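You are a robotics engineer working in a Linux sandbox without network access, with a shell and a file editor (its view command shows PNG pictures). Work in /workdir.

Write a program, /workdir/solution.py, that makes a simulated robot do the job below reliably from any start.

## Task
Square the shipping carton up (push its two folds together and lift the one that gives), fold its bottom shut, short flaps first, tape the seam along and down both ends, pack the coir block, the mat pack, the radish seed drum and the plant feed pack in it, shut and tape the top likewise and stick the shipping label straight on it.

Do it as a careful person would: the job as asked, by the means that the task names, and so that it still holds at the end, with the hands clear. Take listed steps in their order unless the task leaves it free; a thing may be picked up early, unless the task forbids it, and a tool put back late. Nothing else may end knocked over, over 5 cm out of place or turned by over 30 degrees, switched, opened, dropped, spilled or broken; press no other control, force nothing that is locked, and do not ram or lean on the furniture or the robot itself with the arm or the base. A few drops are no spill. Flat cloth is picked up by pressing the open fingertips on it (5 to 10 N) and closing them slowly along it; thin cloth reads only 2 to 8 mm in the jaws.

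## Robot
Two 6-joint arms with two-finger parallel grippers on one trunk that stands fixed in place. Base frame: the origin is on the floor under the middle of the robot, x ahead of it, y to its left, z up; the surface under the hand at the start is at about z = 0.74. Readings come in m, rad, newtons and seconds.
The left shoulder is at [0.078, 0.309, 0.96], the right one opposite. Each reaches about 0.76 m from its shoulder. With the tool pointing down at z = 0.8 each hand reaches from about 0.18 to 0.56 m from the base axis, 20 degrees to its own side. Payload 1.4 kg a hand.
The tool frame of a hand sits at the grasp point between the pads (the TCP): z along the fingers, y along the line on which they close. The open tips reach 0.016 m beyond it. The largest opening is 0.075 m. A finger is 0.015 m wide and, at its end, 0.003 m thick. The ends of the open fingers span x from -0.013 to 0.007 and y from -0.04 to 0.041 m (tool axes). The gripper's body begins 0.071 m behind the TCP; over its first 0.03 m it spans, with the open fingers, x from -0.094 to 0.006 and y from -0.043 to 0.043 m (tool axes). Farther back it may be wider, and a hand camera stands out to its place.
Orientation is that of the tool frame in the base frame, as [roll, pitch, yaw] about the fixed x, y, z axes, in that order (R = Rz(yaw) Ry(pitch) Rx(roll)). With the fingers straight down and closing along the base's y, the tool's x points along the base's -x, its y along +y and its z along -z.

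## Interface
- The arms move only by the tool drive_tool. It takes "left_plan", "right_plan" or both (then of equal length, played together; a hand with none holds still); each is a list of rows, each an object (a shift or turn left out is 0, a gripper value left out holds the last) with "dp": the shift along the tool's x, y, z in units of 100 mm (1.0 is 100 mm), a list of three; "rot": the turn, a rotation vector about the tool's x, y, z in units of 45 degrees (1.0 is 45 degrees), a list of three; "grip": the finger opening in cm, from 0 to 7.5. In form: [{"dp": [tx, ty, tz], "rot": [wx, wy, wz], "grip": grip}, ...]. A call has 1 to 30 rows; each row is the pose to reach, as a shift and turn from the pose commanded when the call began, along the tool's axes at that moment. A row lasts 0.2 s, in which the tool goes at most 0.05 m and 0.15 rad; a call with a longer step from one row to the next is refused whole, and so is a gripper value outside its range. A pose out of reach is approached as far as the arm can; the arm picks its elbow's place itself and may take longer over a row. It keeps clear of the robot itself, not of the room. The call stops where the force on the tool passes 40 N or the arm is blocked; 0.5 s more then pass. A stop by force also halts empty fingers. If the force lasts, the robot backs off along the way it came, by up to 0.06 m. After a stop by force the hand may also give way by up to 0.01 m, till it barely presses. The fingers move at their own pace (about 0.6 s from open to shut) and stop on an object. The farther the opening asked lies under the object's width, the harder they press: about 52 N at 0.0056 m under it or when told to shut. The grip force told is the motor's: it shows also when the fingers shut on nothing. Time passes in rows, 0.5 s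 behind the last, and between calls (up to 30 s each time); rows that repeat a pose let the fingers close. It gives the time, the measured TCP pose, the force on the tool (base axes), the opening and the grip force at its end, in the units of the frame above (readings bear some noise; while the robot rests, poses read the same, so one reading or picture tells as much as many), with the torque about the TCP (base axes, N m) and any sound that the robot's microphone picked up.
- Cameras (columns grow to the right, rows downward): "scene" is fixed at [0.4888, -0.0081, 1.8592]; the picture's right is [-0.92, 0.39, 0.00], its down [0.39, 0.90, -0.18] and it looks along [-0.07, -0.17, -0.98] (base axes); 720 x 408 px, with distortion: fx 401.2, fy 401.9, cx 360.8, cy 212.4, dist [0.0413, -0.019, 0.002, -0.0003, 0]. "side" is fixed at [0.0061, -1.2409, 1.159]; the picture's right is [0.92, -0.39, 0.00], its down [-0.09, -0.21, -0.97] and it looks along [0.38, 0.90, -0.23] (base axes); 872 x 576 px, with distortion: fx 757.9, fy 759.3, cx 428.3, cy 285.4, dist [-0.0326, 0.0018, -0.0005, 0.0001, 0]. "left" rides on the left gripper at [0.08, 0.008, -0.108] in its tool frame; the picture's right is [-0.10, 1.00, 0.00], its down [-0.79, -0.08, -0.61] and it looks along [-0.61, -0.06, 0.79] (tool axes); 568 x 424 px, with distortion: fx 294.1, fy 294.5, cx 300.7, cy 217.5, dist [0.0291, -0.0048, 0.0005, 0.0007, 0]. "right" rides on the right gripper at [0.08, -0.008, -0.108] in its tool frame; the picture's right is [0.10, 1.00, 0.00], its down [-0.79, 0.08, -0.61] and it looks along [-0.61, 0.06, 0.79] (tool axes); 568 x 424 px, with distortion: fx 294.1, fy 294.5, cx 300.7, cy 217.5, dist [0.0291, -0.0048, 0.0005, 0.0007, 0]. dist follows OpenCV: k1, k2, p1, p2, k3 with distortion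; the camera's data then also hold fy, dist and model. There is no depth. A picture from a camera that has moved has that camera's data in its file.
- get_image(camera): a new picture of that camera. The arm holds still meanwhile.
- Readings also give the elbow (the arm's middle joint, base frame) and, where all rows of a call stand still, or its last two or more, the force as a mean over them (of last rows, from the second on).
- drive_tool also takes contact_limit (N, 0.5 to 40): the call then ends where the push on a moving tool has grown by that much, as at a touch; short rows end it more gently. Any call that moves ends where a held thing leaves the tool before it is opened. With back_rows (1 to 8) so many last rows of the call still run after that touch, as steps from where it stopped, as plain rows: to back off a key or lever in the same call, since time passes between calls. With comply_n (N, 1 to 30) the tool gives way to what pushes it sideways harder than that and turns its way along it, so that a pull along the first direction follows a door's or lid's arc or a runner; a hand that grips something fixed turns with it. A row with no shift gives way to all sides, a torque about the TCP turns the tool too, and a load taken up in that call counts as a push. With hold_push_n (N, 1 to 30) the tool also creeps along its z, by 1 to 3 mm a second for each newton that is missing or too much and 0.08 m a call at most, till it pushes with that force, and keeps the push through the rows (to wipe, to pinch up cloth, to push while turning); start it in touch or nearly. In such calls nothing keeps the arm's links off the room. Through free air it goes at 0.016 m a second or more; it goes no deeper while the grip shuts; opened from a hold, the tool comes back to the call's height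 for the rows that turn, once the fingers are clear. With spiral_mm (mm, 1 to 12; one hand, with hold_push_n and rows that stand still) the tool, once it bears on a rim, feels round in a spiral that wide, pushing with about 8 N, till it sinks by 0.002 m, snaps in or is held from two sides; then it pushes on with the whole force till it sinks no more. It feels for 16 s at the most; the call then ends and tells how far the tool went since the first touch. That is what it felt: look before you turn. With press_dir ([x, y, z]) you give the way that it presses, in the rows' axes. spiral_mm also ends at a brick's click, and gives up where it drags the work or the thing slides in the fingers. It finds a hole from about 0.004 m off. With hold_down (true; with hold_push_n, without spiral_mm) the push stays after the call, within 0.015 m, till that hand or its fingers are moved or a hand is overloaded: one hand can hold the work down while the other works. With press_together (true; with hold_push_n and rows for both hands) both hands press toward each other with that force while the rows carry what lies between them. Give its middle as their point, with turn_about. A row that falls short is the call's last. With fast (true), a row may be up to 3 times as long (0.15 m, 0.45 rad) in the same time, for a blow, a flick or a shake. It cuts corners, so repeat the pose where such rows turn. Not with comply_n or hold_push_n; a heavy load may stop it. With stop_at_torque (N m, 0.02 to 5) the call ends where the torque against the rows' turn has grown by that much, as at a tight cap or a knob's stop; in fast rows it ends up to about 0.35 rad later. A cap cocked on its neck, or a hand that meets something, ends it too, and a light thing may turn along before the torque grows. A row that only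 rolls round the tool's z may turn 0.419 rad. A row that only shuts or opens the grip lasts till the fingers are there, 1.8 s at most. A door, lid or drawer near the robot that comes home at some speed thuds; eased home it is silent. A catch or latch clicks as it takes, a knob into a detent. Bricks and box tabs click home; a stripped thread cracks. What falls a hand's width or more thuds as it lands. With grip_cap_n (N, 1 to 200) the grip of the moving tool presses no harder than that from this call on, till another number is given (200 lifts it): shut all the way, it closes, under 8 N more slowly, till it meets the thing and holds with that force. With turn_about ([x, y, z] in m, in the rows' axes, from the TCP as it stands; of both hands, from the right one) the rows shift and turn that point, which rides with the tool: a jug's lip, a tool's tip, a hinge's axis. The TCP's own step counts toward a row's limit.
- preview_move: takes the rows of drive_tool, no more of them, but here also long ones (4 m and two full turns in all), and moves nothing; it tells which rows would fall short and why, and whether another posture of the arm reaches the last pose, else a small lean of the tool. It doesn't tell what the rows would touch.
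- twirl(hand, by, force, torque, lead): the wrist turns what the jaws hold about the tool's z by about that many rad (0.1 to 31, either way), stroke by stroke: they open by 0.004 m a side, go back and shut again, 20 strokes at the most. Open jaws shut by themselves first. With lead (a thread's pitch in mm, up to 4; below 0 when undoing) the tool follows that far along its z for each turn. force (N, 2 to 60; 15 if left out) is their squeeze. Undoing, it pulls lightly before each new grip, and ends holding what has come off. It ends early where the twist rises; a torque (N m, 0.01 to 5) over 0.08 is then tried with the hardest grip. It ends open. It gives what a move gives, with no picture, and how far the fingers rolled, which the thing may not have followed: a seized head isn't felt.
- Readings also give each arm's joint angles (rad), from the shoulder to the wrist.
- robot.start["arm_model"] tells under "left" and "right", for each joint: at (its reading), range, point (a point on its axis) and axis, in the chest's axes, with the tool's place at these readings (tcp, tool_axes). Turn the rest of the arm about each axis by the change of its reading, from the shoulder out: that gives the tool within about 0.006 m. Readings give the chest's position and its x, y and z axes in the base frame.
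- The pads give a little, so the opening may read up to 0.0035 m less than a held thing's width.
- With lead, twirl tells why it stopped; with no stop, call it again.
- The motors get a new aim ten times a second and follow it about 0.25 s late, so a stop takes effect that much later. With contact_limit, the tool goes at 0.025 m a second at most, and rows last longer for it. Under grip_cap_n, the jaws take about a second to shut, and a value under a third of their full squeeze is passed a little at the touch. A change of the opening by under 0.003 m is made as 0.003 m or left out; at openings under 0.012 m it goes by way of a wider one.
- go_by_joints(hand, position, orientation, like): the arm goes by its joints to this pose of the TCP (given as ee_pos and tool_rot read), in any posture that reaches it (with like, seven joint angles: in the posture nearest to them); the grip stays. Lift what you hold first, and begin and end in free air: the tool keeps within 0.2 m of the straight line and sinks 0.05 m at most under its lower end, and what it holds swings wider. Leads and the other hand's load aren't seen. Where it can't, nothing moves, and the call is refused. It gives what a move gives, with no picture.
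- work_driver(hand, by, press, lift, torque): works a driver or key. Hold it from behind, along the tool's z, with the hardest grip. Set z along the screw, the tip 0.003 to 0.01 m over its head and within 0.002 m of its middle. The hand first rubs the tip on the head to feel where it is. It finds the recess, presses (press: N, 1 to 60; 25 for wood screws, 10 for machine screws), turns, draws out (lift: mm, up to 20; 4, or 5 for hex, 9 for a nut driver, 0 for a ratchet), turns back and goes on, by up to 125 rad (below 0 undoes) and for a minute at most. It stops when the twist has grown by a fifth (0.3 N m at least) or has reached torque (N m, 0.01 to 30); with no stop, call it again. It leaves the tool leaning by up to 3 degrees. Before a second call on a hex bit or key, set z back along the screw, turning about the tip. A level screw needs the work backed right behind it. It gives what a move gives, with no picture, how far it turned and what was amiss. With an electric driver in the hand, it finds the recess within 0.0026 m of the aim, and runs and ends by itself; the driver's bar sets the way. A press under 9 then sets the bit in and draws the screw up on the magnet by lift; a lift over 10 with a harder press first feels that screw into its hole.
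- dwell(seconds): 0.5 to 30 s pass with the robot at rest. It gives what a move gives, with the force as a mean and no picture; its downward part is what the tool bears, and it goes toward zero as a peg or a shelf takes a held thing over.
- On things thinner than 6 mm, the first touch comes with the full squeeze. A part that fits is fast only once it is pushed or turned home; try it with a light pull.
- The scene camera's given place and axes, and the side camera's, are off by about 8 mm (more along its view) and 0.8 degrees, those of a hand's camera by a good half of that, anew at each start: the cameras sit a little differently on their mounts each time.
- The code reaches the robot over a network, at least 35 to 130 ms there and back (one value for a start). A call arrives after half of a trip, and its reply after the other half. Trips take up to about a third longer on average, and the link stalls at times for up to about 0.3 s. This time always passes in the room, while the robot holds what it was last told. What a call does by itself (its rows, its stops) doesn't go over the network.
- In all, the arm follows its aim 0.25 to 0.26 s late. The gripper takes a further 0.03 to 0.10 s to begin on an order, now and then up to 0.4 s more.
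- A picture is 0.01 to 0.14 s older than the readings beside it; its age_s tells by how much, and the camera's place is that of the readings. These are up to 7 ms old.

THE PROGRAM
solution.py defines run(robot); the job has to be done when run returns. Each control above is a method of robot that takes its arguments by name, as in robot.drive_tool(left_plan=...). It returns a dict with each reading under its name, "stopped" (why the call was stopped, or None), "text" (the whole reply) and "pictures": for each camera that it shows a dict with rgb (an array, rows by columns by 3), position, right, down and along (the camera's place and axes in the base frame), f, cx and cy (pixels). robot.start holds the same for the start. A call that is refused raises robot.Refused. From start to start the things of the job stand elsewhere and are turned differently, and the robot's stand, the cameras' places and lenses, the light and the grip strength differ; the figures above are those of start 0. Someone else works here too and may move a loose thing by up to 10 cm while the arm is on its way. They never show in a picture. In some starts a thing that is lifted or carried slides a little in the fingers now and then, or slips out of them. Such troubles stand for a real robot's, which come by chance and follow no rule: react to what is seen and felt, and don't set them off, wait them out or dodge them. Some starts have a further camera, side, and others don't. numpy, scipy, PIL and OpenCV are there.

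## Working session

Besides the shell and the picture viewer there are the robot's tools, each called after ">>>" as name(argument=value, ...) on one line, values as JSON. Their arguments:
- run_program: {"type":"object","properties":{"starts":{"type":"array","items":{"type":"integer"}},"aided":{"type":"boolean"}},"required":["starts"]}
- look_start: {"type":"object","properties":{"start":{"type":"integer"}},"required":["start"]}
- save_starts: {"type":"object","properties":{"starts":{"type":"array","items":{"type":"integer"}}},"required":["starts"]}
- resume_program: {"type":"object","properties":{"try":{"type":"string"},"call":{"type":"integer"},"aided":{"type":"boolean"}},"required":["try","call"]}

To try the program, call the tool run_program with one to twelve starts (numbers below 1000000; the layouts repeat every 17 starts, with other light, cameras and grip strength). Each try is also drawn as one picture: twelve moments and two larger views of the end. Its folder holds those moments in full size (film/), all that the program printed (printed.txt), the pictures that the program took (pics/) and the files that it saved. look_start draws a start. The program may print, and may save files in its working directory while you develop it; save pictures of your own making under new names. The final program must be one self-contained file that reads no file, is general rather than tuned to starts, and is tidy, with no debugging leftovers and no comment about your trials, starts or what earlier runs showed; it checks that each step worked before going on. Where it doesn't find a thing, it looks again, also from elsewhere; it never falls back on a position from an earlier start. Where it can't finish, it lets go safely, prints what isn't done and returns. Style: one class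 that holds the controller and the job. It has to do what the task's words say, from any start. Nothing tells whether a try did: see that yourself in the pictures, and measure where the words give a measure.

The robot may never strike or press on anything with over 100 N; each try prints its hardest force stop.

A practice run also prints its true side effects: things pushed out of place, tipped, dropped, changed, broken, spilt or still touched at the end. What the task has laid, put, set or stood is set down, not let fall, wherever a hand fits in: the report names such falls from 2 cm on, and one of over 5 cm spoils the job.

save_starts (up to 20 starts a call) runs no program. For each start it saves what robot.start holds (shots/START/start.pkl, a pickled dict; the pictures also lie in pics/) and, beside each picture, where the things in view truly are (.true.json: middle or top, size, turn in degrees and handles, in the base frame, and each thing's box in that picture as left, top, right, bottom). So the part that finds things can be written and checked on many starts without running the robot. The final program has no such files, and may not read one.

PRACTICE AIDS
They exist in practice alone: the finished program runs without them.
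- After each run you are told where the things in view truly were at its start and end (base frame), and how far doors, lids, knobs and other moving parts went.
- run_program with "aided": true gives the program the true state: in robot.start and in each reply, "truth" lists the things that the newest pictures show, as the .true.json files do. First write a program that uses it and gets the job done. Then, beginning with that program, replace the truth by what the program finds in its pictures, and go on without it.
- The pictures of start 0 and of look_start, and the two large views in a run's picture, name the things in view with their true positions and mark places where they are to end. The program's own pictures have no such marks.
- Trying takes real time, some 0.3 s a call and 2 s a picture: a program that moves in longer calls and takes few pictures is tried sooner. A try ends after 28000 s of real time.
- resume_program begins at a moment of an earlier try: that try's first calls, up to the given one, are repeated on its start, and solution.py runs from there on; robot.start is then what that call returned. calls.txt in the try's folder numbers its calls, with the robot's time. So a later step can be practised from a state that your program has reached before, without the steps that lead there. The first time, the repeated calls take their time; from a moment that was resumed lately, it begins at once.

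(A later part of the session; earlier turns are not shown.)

```bash
cd /workdir && grep -v "spot \|box\|   carton\|guesses" runs/109_start119/log.txt | awk '/^ 18[0-9] /{p=1} /^== 247/{p=0} p' | cut -c1-180 | head -56; grep -n "in_step\|resync" src/*.py | cut -c1-170
```

```text
 180 383s R 439,-408,764 e-3,0,-7 r1 F10,-6,-4 g0
 181 385s L 422,-29,751 e0,-1,4 r1 F2,5,10 g0 R 441,-403,765 e-1,0,-7 r0 F8,-13,-3 g0
 182 387s L 422,-35,755 e0,-7,8 r1 F0,21,6 g0 R 442,-397,766 e0,6,-6 r1 F1,-25,-2 g0
 183 389s L 427,-23,752 e0,0,0 r0 F-1,5,3 g0 R 439,-397,788 e0,0,0 r0 F-3,0,1 g0
    ! stopped : stopped in row 6 (left hand): the force on the tool passed its limit at 40 N (the readings are from after the stop); the commanded pose is now the measured one
TROUBLE a move was cut short: stopped in row 6 (left hand): the force on the tool passed its limit at 40 N (the readings are from after the stop); the commanded pose is now the mea
 184 390s L 427,-23,752 e0,0,0 r0 F0,6,3 g0 R 438,-398,787 e0,-1,0 r0 F-5,0,0 g0
 185 391s L 428,-29,756 e0,-5,4 r1 F0,2,3 g15
 186 392s L 424,-26,788 e-3,-3,-4 r1 F0,0,-5 g15
 187 394s L 419,-34,788 e-6,-8,0 r1 F0,1,4 g15 R 445,-402,786 e1,-1,0 r1 F-7,2,0 g0
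 188 395s R 444,-402,786 e0,-1,0 r0 F-3,1,0 g15
 189 397s R 442,-400,816 e-2,1,-10 r1 F-1,0,-4 g15
 190 399s R 315,-389,1028 e0,3,-2 r1 F4,-3,4 g15
 191 403s L 324,390,1013 e1,-3,-3 r1 F5,0,3 g15
 192 407s L 341,-91,918 e-8,-6,0 r1 F-6,8,-2 g0
 193 410s R 351,-341,900 e-1,3,-5 r1 F-8,2,-1 g0
== 199 squaring the carton
   squaring [0.443, -0.225, 0.742] -88.593 0.0 -0.936 0.174 0.01 0.136 {'g': 'lr bend:1368', 'a': 'l carry_carton:1451', 'r': 'l carry_carton:1446'}
   park True False [0.4, -0.66, 0.764] 30.0 0.038 0.007 0.287 0.052
>> squaring the carton
 200 417s L 426,-33,797 e-5,-7,1 r1 F0,-1,3 g0
 201 419s R 445,-418,797 e-1,4,-5 r1 F-9,1,1 g0
   confirm 0.86/288 at 444,-224,742 y-89 w3 0,0,0,0 0,0,0,0 err 1,4,-2 max 4
 207 424s L 426,-36,756 e-6,-9,2 r1 F0,1,4 g0
 208 425s L 425,-39,755 e-1,-2,2 r1 F-6,8,10 g0
 209 426s L 426,-43,755 e1,-4,3 r1 F-4,8,9 g0
 210 427s L 426,-44,755 e-1,-1,2 r1 F-4,8,9 g0
 211 429s R 443,-419,755 e-3,4,6 r1 F-2,0,8 g0
 212 431s L 425,-46,755 e-1,-3,2 r1 F-4,12,9 g0 R 443,-414,756 e-2,-2,4 r1 F7,-14,3 g0
 213 434s L 399,-139,811 e0,0,0 r0 F1,-1,0 g0 R 433,-333,755 e0,0,0 r0 F-4,1,0 g0
    ! stopped : stopped in row 9 (right hand): the arm was blocked; the commanded pose is now the measured one
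TROUBLE a move was cut short: stopped in row 9 (right hand): the arm was blocked; the commanded pose is now the measured one square_up:1394 bend:1368 go:1364 move:696 play:2375 pla
 214 435s L 402,-135,807 e3,4,-4 r2 F2,-2,0 g0 R 435,-340,755 e2,-7,-1 r2 F-3,0,-1 g0
 215 436s L 402,-135,807 e3,4,-4 r2 F3,-2,0 g15
 216 438s L 396,-129,832 e-3,10,-19 r4 F-1,0,-4 g15
 217 439s L 396,-117,818 e0,12,-14 r3 F0,0,2 g15 R 448,-353,755 e13,-14,1 r4 F-6,2,2 g0
 218 440s R 447,-348,756 e12,-9,1 r4 F-1,1,2 g15
 219 442s R 443,-351,790 e8,-11,-5 r4 F0,1,-4 g15
 220 446s L 312,392,1033 e-11,-1,17 r3 F4,0,3 g15
 221 448s R 313,-391,1029 e-2,1,-1 r5 F4,1,4 g15
 222 452s L 355,-79,898 e0,6,-9 r3 F-7,8,-2 g0
 223 455s R 367,-351,900 e3,-7,-4 r4 F-8,3,-2 g0
== 229 squaring the carton
   squaring [0.43, -0.24, 0.741] -90.0 0.702 0.756 0.191 0.011 0.093 {'g': 'l carry_carton:1444', 'a': 'r lay_out:1322', 'r': 'l carry_carton:1446', 'c': (0.03, 2, '436,-137,741')}
   park True False [0.4, -0.66, 0.764] 30.0 0.028 0.007 0.287 0.052
>> sliding the carton
 230 492s L 430,18,787 e-4,16,-6 r3 F0,-1,3 g0
 231 494s R 436,-215,782 e3,-12,-11 r4 F1,-1,4 g0
   confirm 0.67/195 at 439,-100,740 y-91 w2 0,0,0,0 0,0,0,0 err 2,6,-4 max 6
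 237 499s L 429,19,759 e-5,17,2 r4 F-3,0,18 g0 R 437,-219,763 e4,-15,5 r4 F-4,-1,26 g0
 238 502s L 436,-116,759 e11,19,2 r5 F-5,11,14 g0 R 453,-351,767 e27,-12,9 r7 F-6,6,12 g0
 239 504s L 426,-120,803 e1,16,-20 r5 F-1,2,-5 g0 R 434,-349,822 e8,-10,-2 r4 F1,1,-5 g0
 240 506s L 338,-90,893 e-3,10,-15 r5 F7,-10,1 g0
 241 508s R 356,-365,902 e5,-5,-3 r4 F0,1,-4 g0
src/30_control.py:15:                q=self.joints(hand), command=self.read_pose(hand), in_step=True, lag=FRICTION_LAG.copy(),
src/30_control.py:139:            arm.in_step = stopped and "measured one" in fault
src/30_control.py:145:    def resync(self, hand):
src/30_control.py:154:        arm.command, arm.in_step = (p, R), not self.reading["stopped"]
src/30_control.py:342:            if not arm.in_step:
src/30_control.py:343:                self.resync(hand)
src/80_job.py:139:            if not arm.in_step:
src/80_job.py:140:                self.resync(hand)
```

```bash
cd /workdir && sed -n '322,357p' src/30_control.py | cut -c1-190; cat > /tmp/t.py <<'E'
import re,glob,sys,numpy as np
for r in sorted(sum([glob.glob('runs/'+a+'_*') for a in sys.argv[1:]],[])):
    t=open(r+'/log.txt').read()
    for m in re.finditer(r'! stopped : stopped in row \d+ \((\w+) hand\): (.{18})',t):
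        o=[]
        for h in 'LR':
            f=lambda s:[(int(x[3]),np.linalg.norm([int(x[0]),int(x[1])])) for x in re.findall(h+r' \S+ e(-?\d+),(-?\d+),(-?\d+) r(\d+)',s)]
            a=f(t[m.end():])[3:40]; b=f(t[:m.start()])[-40:-3]
            if a and b: o+=[h,'%.1f/%.1f>%.1f/%.1f'%(*np.median(b,0),*np.median(a,0))]
        print(r[5:],m[1][0],m[2],re.findall(r'>> (.*)',t[:m.start()])[-1][:16],*o)
E
python3 /tmp/t.py 099 103 106 107 108 109 | cut -c1-130 | head -70
```

```text
                while path[-1] > 1 or len(path) == 1:
                    path.append(before[path[-1]])
                if path[-1] < 0:
                    break
                for a, b in sorted(set(zip(path, path[1:])) - checked, key=min):
                    if not passable(nodes[a], nodes[b], want):
                        lengths[a, b] = lengths[b, a] = np.inf
                        break
                    checked.add((a, b))
                else:
                    return list(nodes[path[1:]])
        raise Trouble(f"no clear way for the {hand} hand")

    def travel(self, **goals):
        """Brings one hand, or one after the other, through free air to a pose."""
        for hand, goal in goals.items():
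            arm = self.arms[hand]
            q, room = true_inverse(goal.p, goal.R, hand, arm.error)
            if room < 0:
                raise Trouble(f"the {hand} hand cannot reach that far")
            if not arm.in_step:
                self.resync(hand)
            route = [q] if self.rehearsal else self.route(hand, q, max(self.gap(hand), goal.grip or 0))
            ways = [Way(*true_forward(via, hand, arm.error)) for via in route[:-1]] + [goal]
            self.move(0.21, joints=True, **{hand: ways})

    def make_way(self, hand, balls):
        if ball_gap(self.balls(hand), balls).min() < 0.08:
            self.stow(hand, outward=20)

    def stow(self, *hands, outward=75):
        """Folds arms away to their sides."""
        for hand in hands:
            q = vec(-outward * DEG, -0.35, 2.0, 0.9, np.pi / 2, 0)
            if np.abs(q - self.arms[hand].q).max() > 0.05:
                self.travel(**{hand: Way(*true_forward(q, hand, self.arms[hand].error))})
099_start51 r the held thing lef taping the top L 1.0/2.2>1.0/4.0 R 1.0/2.2>1.0/2.2
099_start83 l the held thing lef folding the bott L 1.0/2.8>0.0/2.0 R 1.0/2.0>1.0/1.4
099_start83 l the held thing lef folding the bott L 0.0/2.2>1.0/3.0 R 1.0/1.4>1.0/2.0Traceback (most recent call last):
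  File "/tmp/t.py", line 10, in <module>
    print(r[5:],m[1][0],m[2],re.findall(r'>> (.*)',t[:m.start()])[-1][:16],*o)
                             ~~~~~~~~~~~~~~~~~~~~~~~~~~~~~~~~~~~~^^^^
IndexError: list index out of range
```

```bash
cd /workdir && sed -i "s/re.findall(r'>> (.\*)',t\[:m.start()\])\[-1\]/(['-']+re.findall(r'>> (.*)',t[:m.start()]))[-1]/" /tmp/t.py; python3 /tmp/t.py 094 097 098 099 103 106 107 108 109 | cut -c1-130 | sort -k3,6 | awk '{print}' | sed 's/_start/ /; s/the held thing lef/held/; s/the force on the t/force/' | head -70
```

```text
098 52 r the arm was blocke moving the radis R 0.0/0.0>0.0/0.0
098 52 r the arm was blocke moving the radis R 0.0/0.0>0.0/0.0
098 52 r the arm was blocke moving the radis R 1.0/2.2>0.0/0.0
098 52 r the arm was blocke moving the radis R 1.0/2.8>0.0/0.0
103 58 r the arm was blocke - L 1.0/2.0>1.0/2.2
109 119 r the arm was blocke squaring the car L 1.0/2.8>3.0/6.3 R 1.0/3.0>4.0/9.2
097 34 l force squaring the car L 1.0/1.7>1.0/5.0 R 1.0/2.2>2.0/3.6
097 40 r force moving the plant L 1.0/2.6>1.0/1.2 R 1.0/3.0>1.0/1.4
098 52 r force moving the radis R 1.0/2.2>0.0/0.0
098 52 r force moving the radis R 1.0/2.2>0.0/0.0
106 75 r force laying the tape  L 1.0/2.0>1.0/2.0 R 1.0/2.2>1.0/3.2
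109 119 l force squaring the car L 1.0/2.8>2.0/7.0 R 1.0/3.0>4.0/9.9
094 42 l held moving the plant L 1.0/2.6>1.0/2.2 R 1.0/1.4>1.0/2.8
094 42 l held packing the mat  L 1.0/2.2>1.0/3.0 R 1.0/2.2>1.0/2.2
097 18 r held putting the tape L 2.0/5.4>1.0/1.7 R 1.0/2.2>1.0/2.2
097 35 r held moving the mat p L 1.0/3.2>1.0/2.8 R 0.5/1.8>1.0/2.0
097 36 l held moving the mat p L 1.0/2.5>1.0/3.0 R 1.0/2.2>1.0/2.8
097 40 r held moving the plant L 1.0/2.2>1.0/2.2 R 1.0/3.2>1.0/3.0
097 40 r held moving the plant L 1.0/3.0>1.0/1.8 R 0.0/1.4>1.0/3.2
097 50 r held packing the plan L 1.0/2.2>1.0/3.0 R 1.0/2.2>1.0/3.2
098 69 l held moving the coir  L 1.0/3.2>1.0/3.2 R 1.0/2.6>1.0/2.2
098 74 r held moving the radis L 1.0/1.4>1.0/2.0 R 1.0/3.0>1.0/2.2
099 51 r held taping the top L 1.0/2.2>1.0/4.0 R 1.0/2.2>1.0/2.2
099 83 l held folding the bott L 0.0/2.2>1.0/3.0 R 1.0/1.4>1.0/2.0
099 83 l held folding the bott L 1.0/2.8>0.0/2.0 R 1.0/2.0>1.0/1.4
103 59 r held taping the botto L 1.0/2.2>1.0/4.1 R 1.0/1.4>1.0/2.8
103 61 r held taping the botto L 1.0/2.2>1.0/3.0 R 1.0/2.8>1.0/2.2
103 65 r held moving the plant L 1.0/2.2>1.0/2.0 R 1.0/2.2>1.0/2.2
103 70 r held laying the tape  L 1.0/2.8>1.0/2.8 R 1.0/3.2>1.0/3.2
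106 72 r held laying the tape  L 1.0/3.0>1.0/2.2 R 1.0/2.2>1.0/3.2
106 78 r held laying the tape  L 1.0/2.9>1.0/2.2 R 1.0/2.2>1.0/2.8
106 78 r held moving the plant L 1.0/2.8>1.0/2.2 R 1.0/2.2>1.0/2.2
107 88 l held moving the coir  L 1.0/3.2>1.0/2.8 R 0.0/1.4>1.0/2.2
107 94 r held laying the tape  L 1.0/3.2>1.0/3.0 R 1.0/3.2>1.0/2.2
107 94 r held putting the tape L 2.0/2.2>1.0/1.7 R 1.0/2.0>1.0/2.2
107 96 l held packing the coir L 1.0/2.2>1.0/2.2 R 1.0/2.2>1.0/3.0
107 96 l held packing the coir L 1.0/2.2>1.0/3.2 R 1.0/3.0>1.0/2.8
108 104 r held packing the radi L 1.0/2.2>1.0/2.0 R 1.0/2.2>1.0/1.4
108 104 r held packing the radi L 1.0/2.8>1.0/2.0 R 1.0/2.0>1.0/2.2
108 105 l held moving the coir  L 1.0/2.2>1.0/3.2 R 1.0/3.2>1.0/2.2
108 106 l held moving the coir  L 1.0/3.0>1.0/2.2 R 0.0/2.0>1.0/2.0
108 106 r held laying the tape  L 1.0/2.2>1.0/2.2 R 1.0/2.2>1.0/2.2
108 89 r held taping the botto L 1.0/3.6>2.0/5.0 R 1.0/2.2>1.0/1.4
108 99 r held moving the plant L 1.0/2.0>1.0/2.0 R 1.0/1.7>1.0/3.6
108 99 r held putting the tape L 2.0/8.6>1.0/2.2 R 1.0/2.0>1.0/3.0
109 116 r held packing the radi L 1.0/2.2>1.0/2.2 R 1.0/2.2>1.0/2.2
109 124 r held laying the tape  L 1.0/4.0>1.0/3.0 R 1.0/1.7>1.0/2.8
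109 129 r held putting the tape L 2.0/4.0>1.0/5.1 R 1.0/2.0>1.0/2.2
109 129 r held taping the botto L 1.0/3.0>2.0/2.8 R 1.0/2.2>1.0/2.2
```

```bash
cd /workdir && python3 - <<'E'
from ed import *
sub('''arm.in_step = stopped and "measured one" in fault''','''arm.in_step = stopped and "left the tool" in fault and "measured one" in fault''')
E
sed -n '1,104p' src/50_find.py | cut -c1-200
```

```text
    # ------------------------------------------------------------ finding the things

    def spot(self, name, views, reach=None, leeway=0.0):
        """Looks for a thing in pictures, anywhere or within reach of where it last was. Gives the best match and notes it, if it is sure."""
        known = self.things.get(name)
        others = [box for other, thing in (self.things | self.packed).items() if name not in (other, "carton") for box in solid(thing)]
        views = [changed(view, nearness=nearness(view, others)) for view in views]

        def allowed(p):
            on_table = self.inside_table(p, (0.02, 0.2)) > 0 if self.table and name not in ("table", "leaflet") else p[:, 0] > 0
            return on_table & (norm(p - known.p) < reach) if reach else on_table

        def match(size, looks, doubt=0.0):
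            best = search(views, looks, self.table_z + {"gun": 0.029, "carton": 0.006}.get(name, 0),
                          allowed, range(-60, 61, 8) if name in ("table", "leaflet") else range(0, 360, 15))
            return changed(best, kind=name, size=size, score=best.score - doubt, angle=2, flaps={})

        tipped = fallen_looks(name) if name in GOODS and name in self.fallen else []
        found = max([match(GOODS.get(name), LOOKS[name])] + [match(*way, 0.1) for way in tipped], key=lambda best: best.score)
        found.sure = found.score > SURE[name] and found.seen > (0.2 if name in ("table", "leaflet") else 0.7)
        log('   spot', self.tell_spot(name, found, found.sure))
        if found.sure and name == "table":
            self.table = found
        elif found.sure and not (leeway and norm(found.p - known.p) < leeway + 0.15 * (1 - found.seen)):
            self.things[name] = found
        return found

    def spot_best(self, name, *sets, **options):
        return any(self.spot(name, views, **options).sure for views in sets)

    def hunt(self, name):
        """Looks for a thing from above, and with the hands' cameras at whatever is like it and all over the table."""
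        self.stow(*SIDE)
        views, seen = [self.look("scene")], []
        guess = self.things[name].p if name in self.things else vec(0.4, {"gun": -0.5, "feeder": 0.4}.get(name, 0), self.table_z)
        unseen = sorted((vec(*arm_foot(hand)[:2], self.table_z) + far * rot(Z, side * azimuth)[:, 0] for (hand, side), (far, azimuth)
                         in product(SIDE.items(), ((0.4, -40), (0.6, -20), (0.3, 0), (0.55, 15), (0.42, 40), (0.38, 70)))),
                        key=lambda point: -norm(point - guess)) + [guess]
        while unseen:
            found = self.spot(name, views if self.mounts["scene"].any() else views[-1:])
            checked = any(norm(found.p - point) < 0.1 for point in seen)
            if found.sure and (checked or name not in GOODS):
                return
            seen.append(found.p if seen and found.score > 0.55 and not checked else unseen.pop())
            hand = self.nearer_hand(seen[-1])
            with suppress(Trouble):
                self.stow(OTHER[hand])
                self.aim_camera(hand, seen[-1], -Z if self.in_carton(seen[-1]) else seen[-1] - arm_foot(hand) - 0.5 * Z, 0.38)
                views.append(self.look(hand))
        self.fallen.add(name)
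        raise Trouble(f"the {name} is nowhere to be seen")

    def in_carton(self, point):
        return bool(self.taped) and all(np.abs((point - self.lid().p) @ self.lid().R)[:2] < (LENGTH / 2, WIDTH / 2))

    @staticmethod
    def nearer_hand(point):
        return "left" if point[1] > 0 else "right"

    def reach_to(self, point):
        return norm((point - arm_foot(self.nearer_hand(point)))[:2])

    def survey(self):
        """Finds everything on the table, and calibrates arms and cameras on the flat carton."""
        self.stow(*SIDE)
        views = [self.first_view, self.look("scene")]
        for name in LOOKS:
            self.spot(name, views)
        if "carton" not in self.things:
            self.hunt("carton")
        for hand in SIDE:
            for way in self.survey_poses(hand, 12):
                with suppress(Trouble):
                    self.travel(**{hand: way})
                    views.append(self.look(hand))
            self.stow(hand)
        for _ in range(2):
            self.orient_flat_carton(views)
            fit = self.calibrate(views)
        log('   calibrated', fit)
        if fit < 0.6:
            raise Trouble("the pictures of the flat carton do not agree")
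        missing = [name for name in LOOKS if name != "carton" and not self.spot_best(name, views[:2], views)]
        for name in missing:
            self.things.pop(name, None)
            self.hunt(name)
        for name in ("gun", "feeder"):
            along = (self.things[name].p - self.table.p) @ self.table.R[:, 1]
            self.table.p = self.table.p + np.sign(along) * max(abs(along) + 0.08 - TABLE[1] / 2, 0) * self.table.R[:, 1]

    def orient_flat_carton(self, views):
        """The slit between the upper flaps lies off the middle, away from the fold that gives."""
        carton = self.things["carton"]
        slits = vec(*product(np.linspace(0.02, 0.04, 21), (-0.11, -0.09, -0.07, 0.07, 0.09, 0.11), (0.005,))).reshape(21, 6, 3)
        depth = np.zeros(2)
        for view, k in product(views, (0, 1)):
            pixels = project(view, carton.p + slits @ (carton.R @ rot(Z, 180 * k)).T)
            if sample(view.open, pixels).all() and (view.camera == "scene" or self.mounts[view.camera].any()):
                light = sample(view.tints[..., 0], pixels).mean(1)
                depth[k] += np.median(light) - light.min()
        log('   slit', depth)
        self.things["carton"] = changed(carton, R=carton.R @ rot(Z, 180 * (depth[0] > depth[1])))
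```

```bash
cd /workdir && cat > /tmp/t.py <<'E'
import re,glob,sys,numpy as np,collections
G=collections.defaultdict(list); B=collections.defaultdict(list)
for r in sorted(sum([glob.glob('runs/'+a+'_*') for a in sys.argv[1:]],[])):
    for m in re.finditer(r'   spot (\w+) +([\d.]+)/([\d.]+) err (-?\d+),(-?\d+)',open(r+'/log.txt').read()):
        e=np.hypot(int(m[4]),int(m[5]))
        (G if e<30 else B)[m[1]].append((float(m[2]),r.split('start')[1],int(e)))
for k in ('gun','coir','mat','radi','plan'):
    print(k,len(G[k]),np.percentile([g[0] for g in G[k]],(2,5,10,25,50)).round(2),'BAD',len(B[k]),' '.join('%.2f/%s/%d'%b for b in sorted(B[k])[-24:]))
E
python3 /tmp/t.py 099 103 106 107 108 109
```

```text
gun 1016 [0.77 0.8  0.82 0.88 0.95] BAD 4 0.72/95/35 0.90/72/40 0.99/123/37 1.02/99/41
coir 951 [0.69 0.72 0.75 0.8  0.84] BAD 3 0.86/78/37 0.86/78/37 0.89/90/31
mat 691 [0.69 0.72 0.75 0.8  0.85] BAD 9 0.68/115/137 0.68/115/141 0.71/115/140 0.77/89/35 0.77/89/35 0.86/81/32 0.88/78/30 0.88/78/31 0.91/77/30
radi 817 [0.76 0.82 0.86 0.93 0.98] BAD 2 0.95/99/38 0.97/72/33
plan 884 [0.72 0.75 0.8  0.85 0.88] BAD 3 0.72/72/47 0.87/99/35 0.89/61/31
```

```bash
cd /workdir && python3 - <<'E'
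from ed import *
sub('''found.sure = found.score > SURE[name] and''','''found.sure = found.score > SURE[name] + 0.06 * bool(leeway) and''')
E
./mk - && python3 -c "import ast;ast.parse(open('solution.py').read())" && python3 -m pyflakes solution.py 2>&1 | head -5; rm -rf old/src110; cp -r src old/src110; diff -r old/src109 src | grep "^[<>]" | cut -c1-170
```

```text
python3.13: No module named pyflakes
< WORKING_GRASP, GRASP_STIFFNESS = Way(0.035 * X, leaning(0, 10, 180)), 32
> WORKING_GRASP, GRASP_STIFFNESS, TAPE_FORCE = Way(0.035 * X, leaning(0, 10, 180)), 32, 7.5
<         self.heard, self.tape_force, self.nudged, self.peeled = "", 7.5, False, False
>         self.heard, self.tape_force, self.nudged, self.peeled = "", TAPE_FORCE, False, False
<             arm.in_step = stopped and "measured one" in fault
>             arm.in_step = stopped and "left the tool" in fault and "measured one" in fault
<         found.sure = found.score > SURE[name] and found.seen > (0.2 if name in ("table", "leaflet") else 0.7)
>         found.sure = found.score > SURE[name] + 0.06 * bool(leeway) and found.seen > (0.2 if name in ("table", "leaflet") else 0.7)
<         lid = self.lid()
>         lid, self.tape_force = self.lid(), TAPE_FORCE
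<         heard.append(self.roll_tape(0.145, 0.161) or self.roll_tape(0.145, 0.171))
>         heard.append(self.roll_tape(0.145, 0.161) or self.roll_tape(0.141, 0.161))
```

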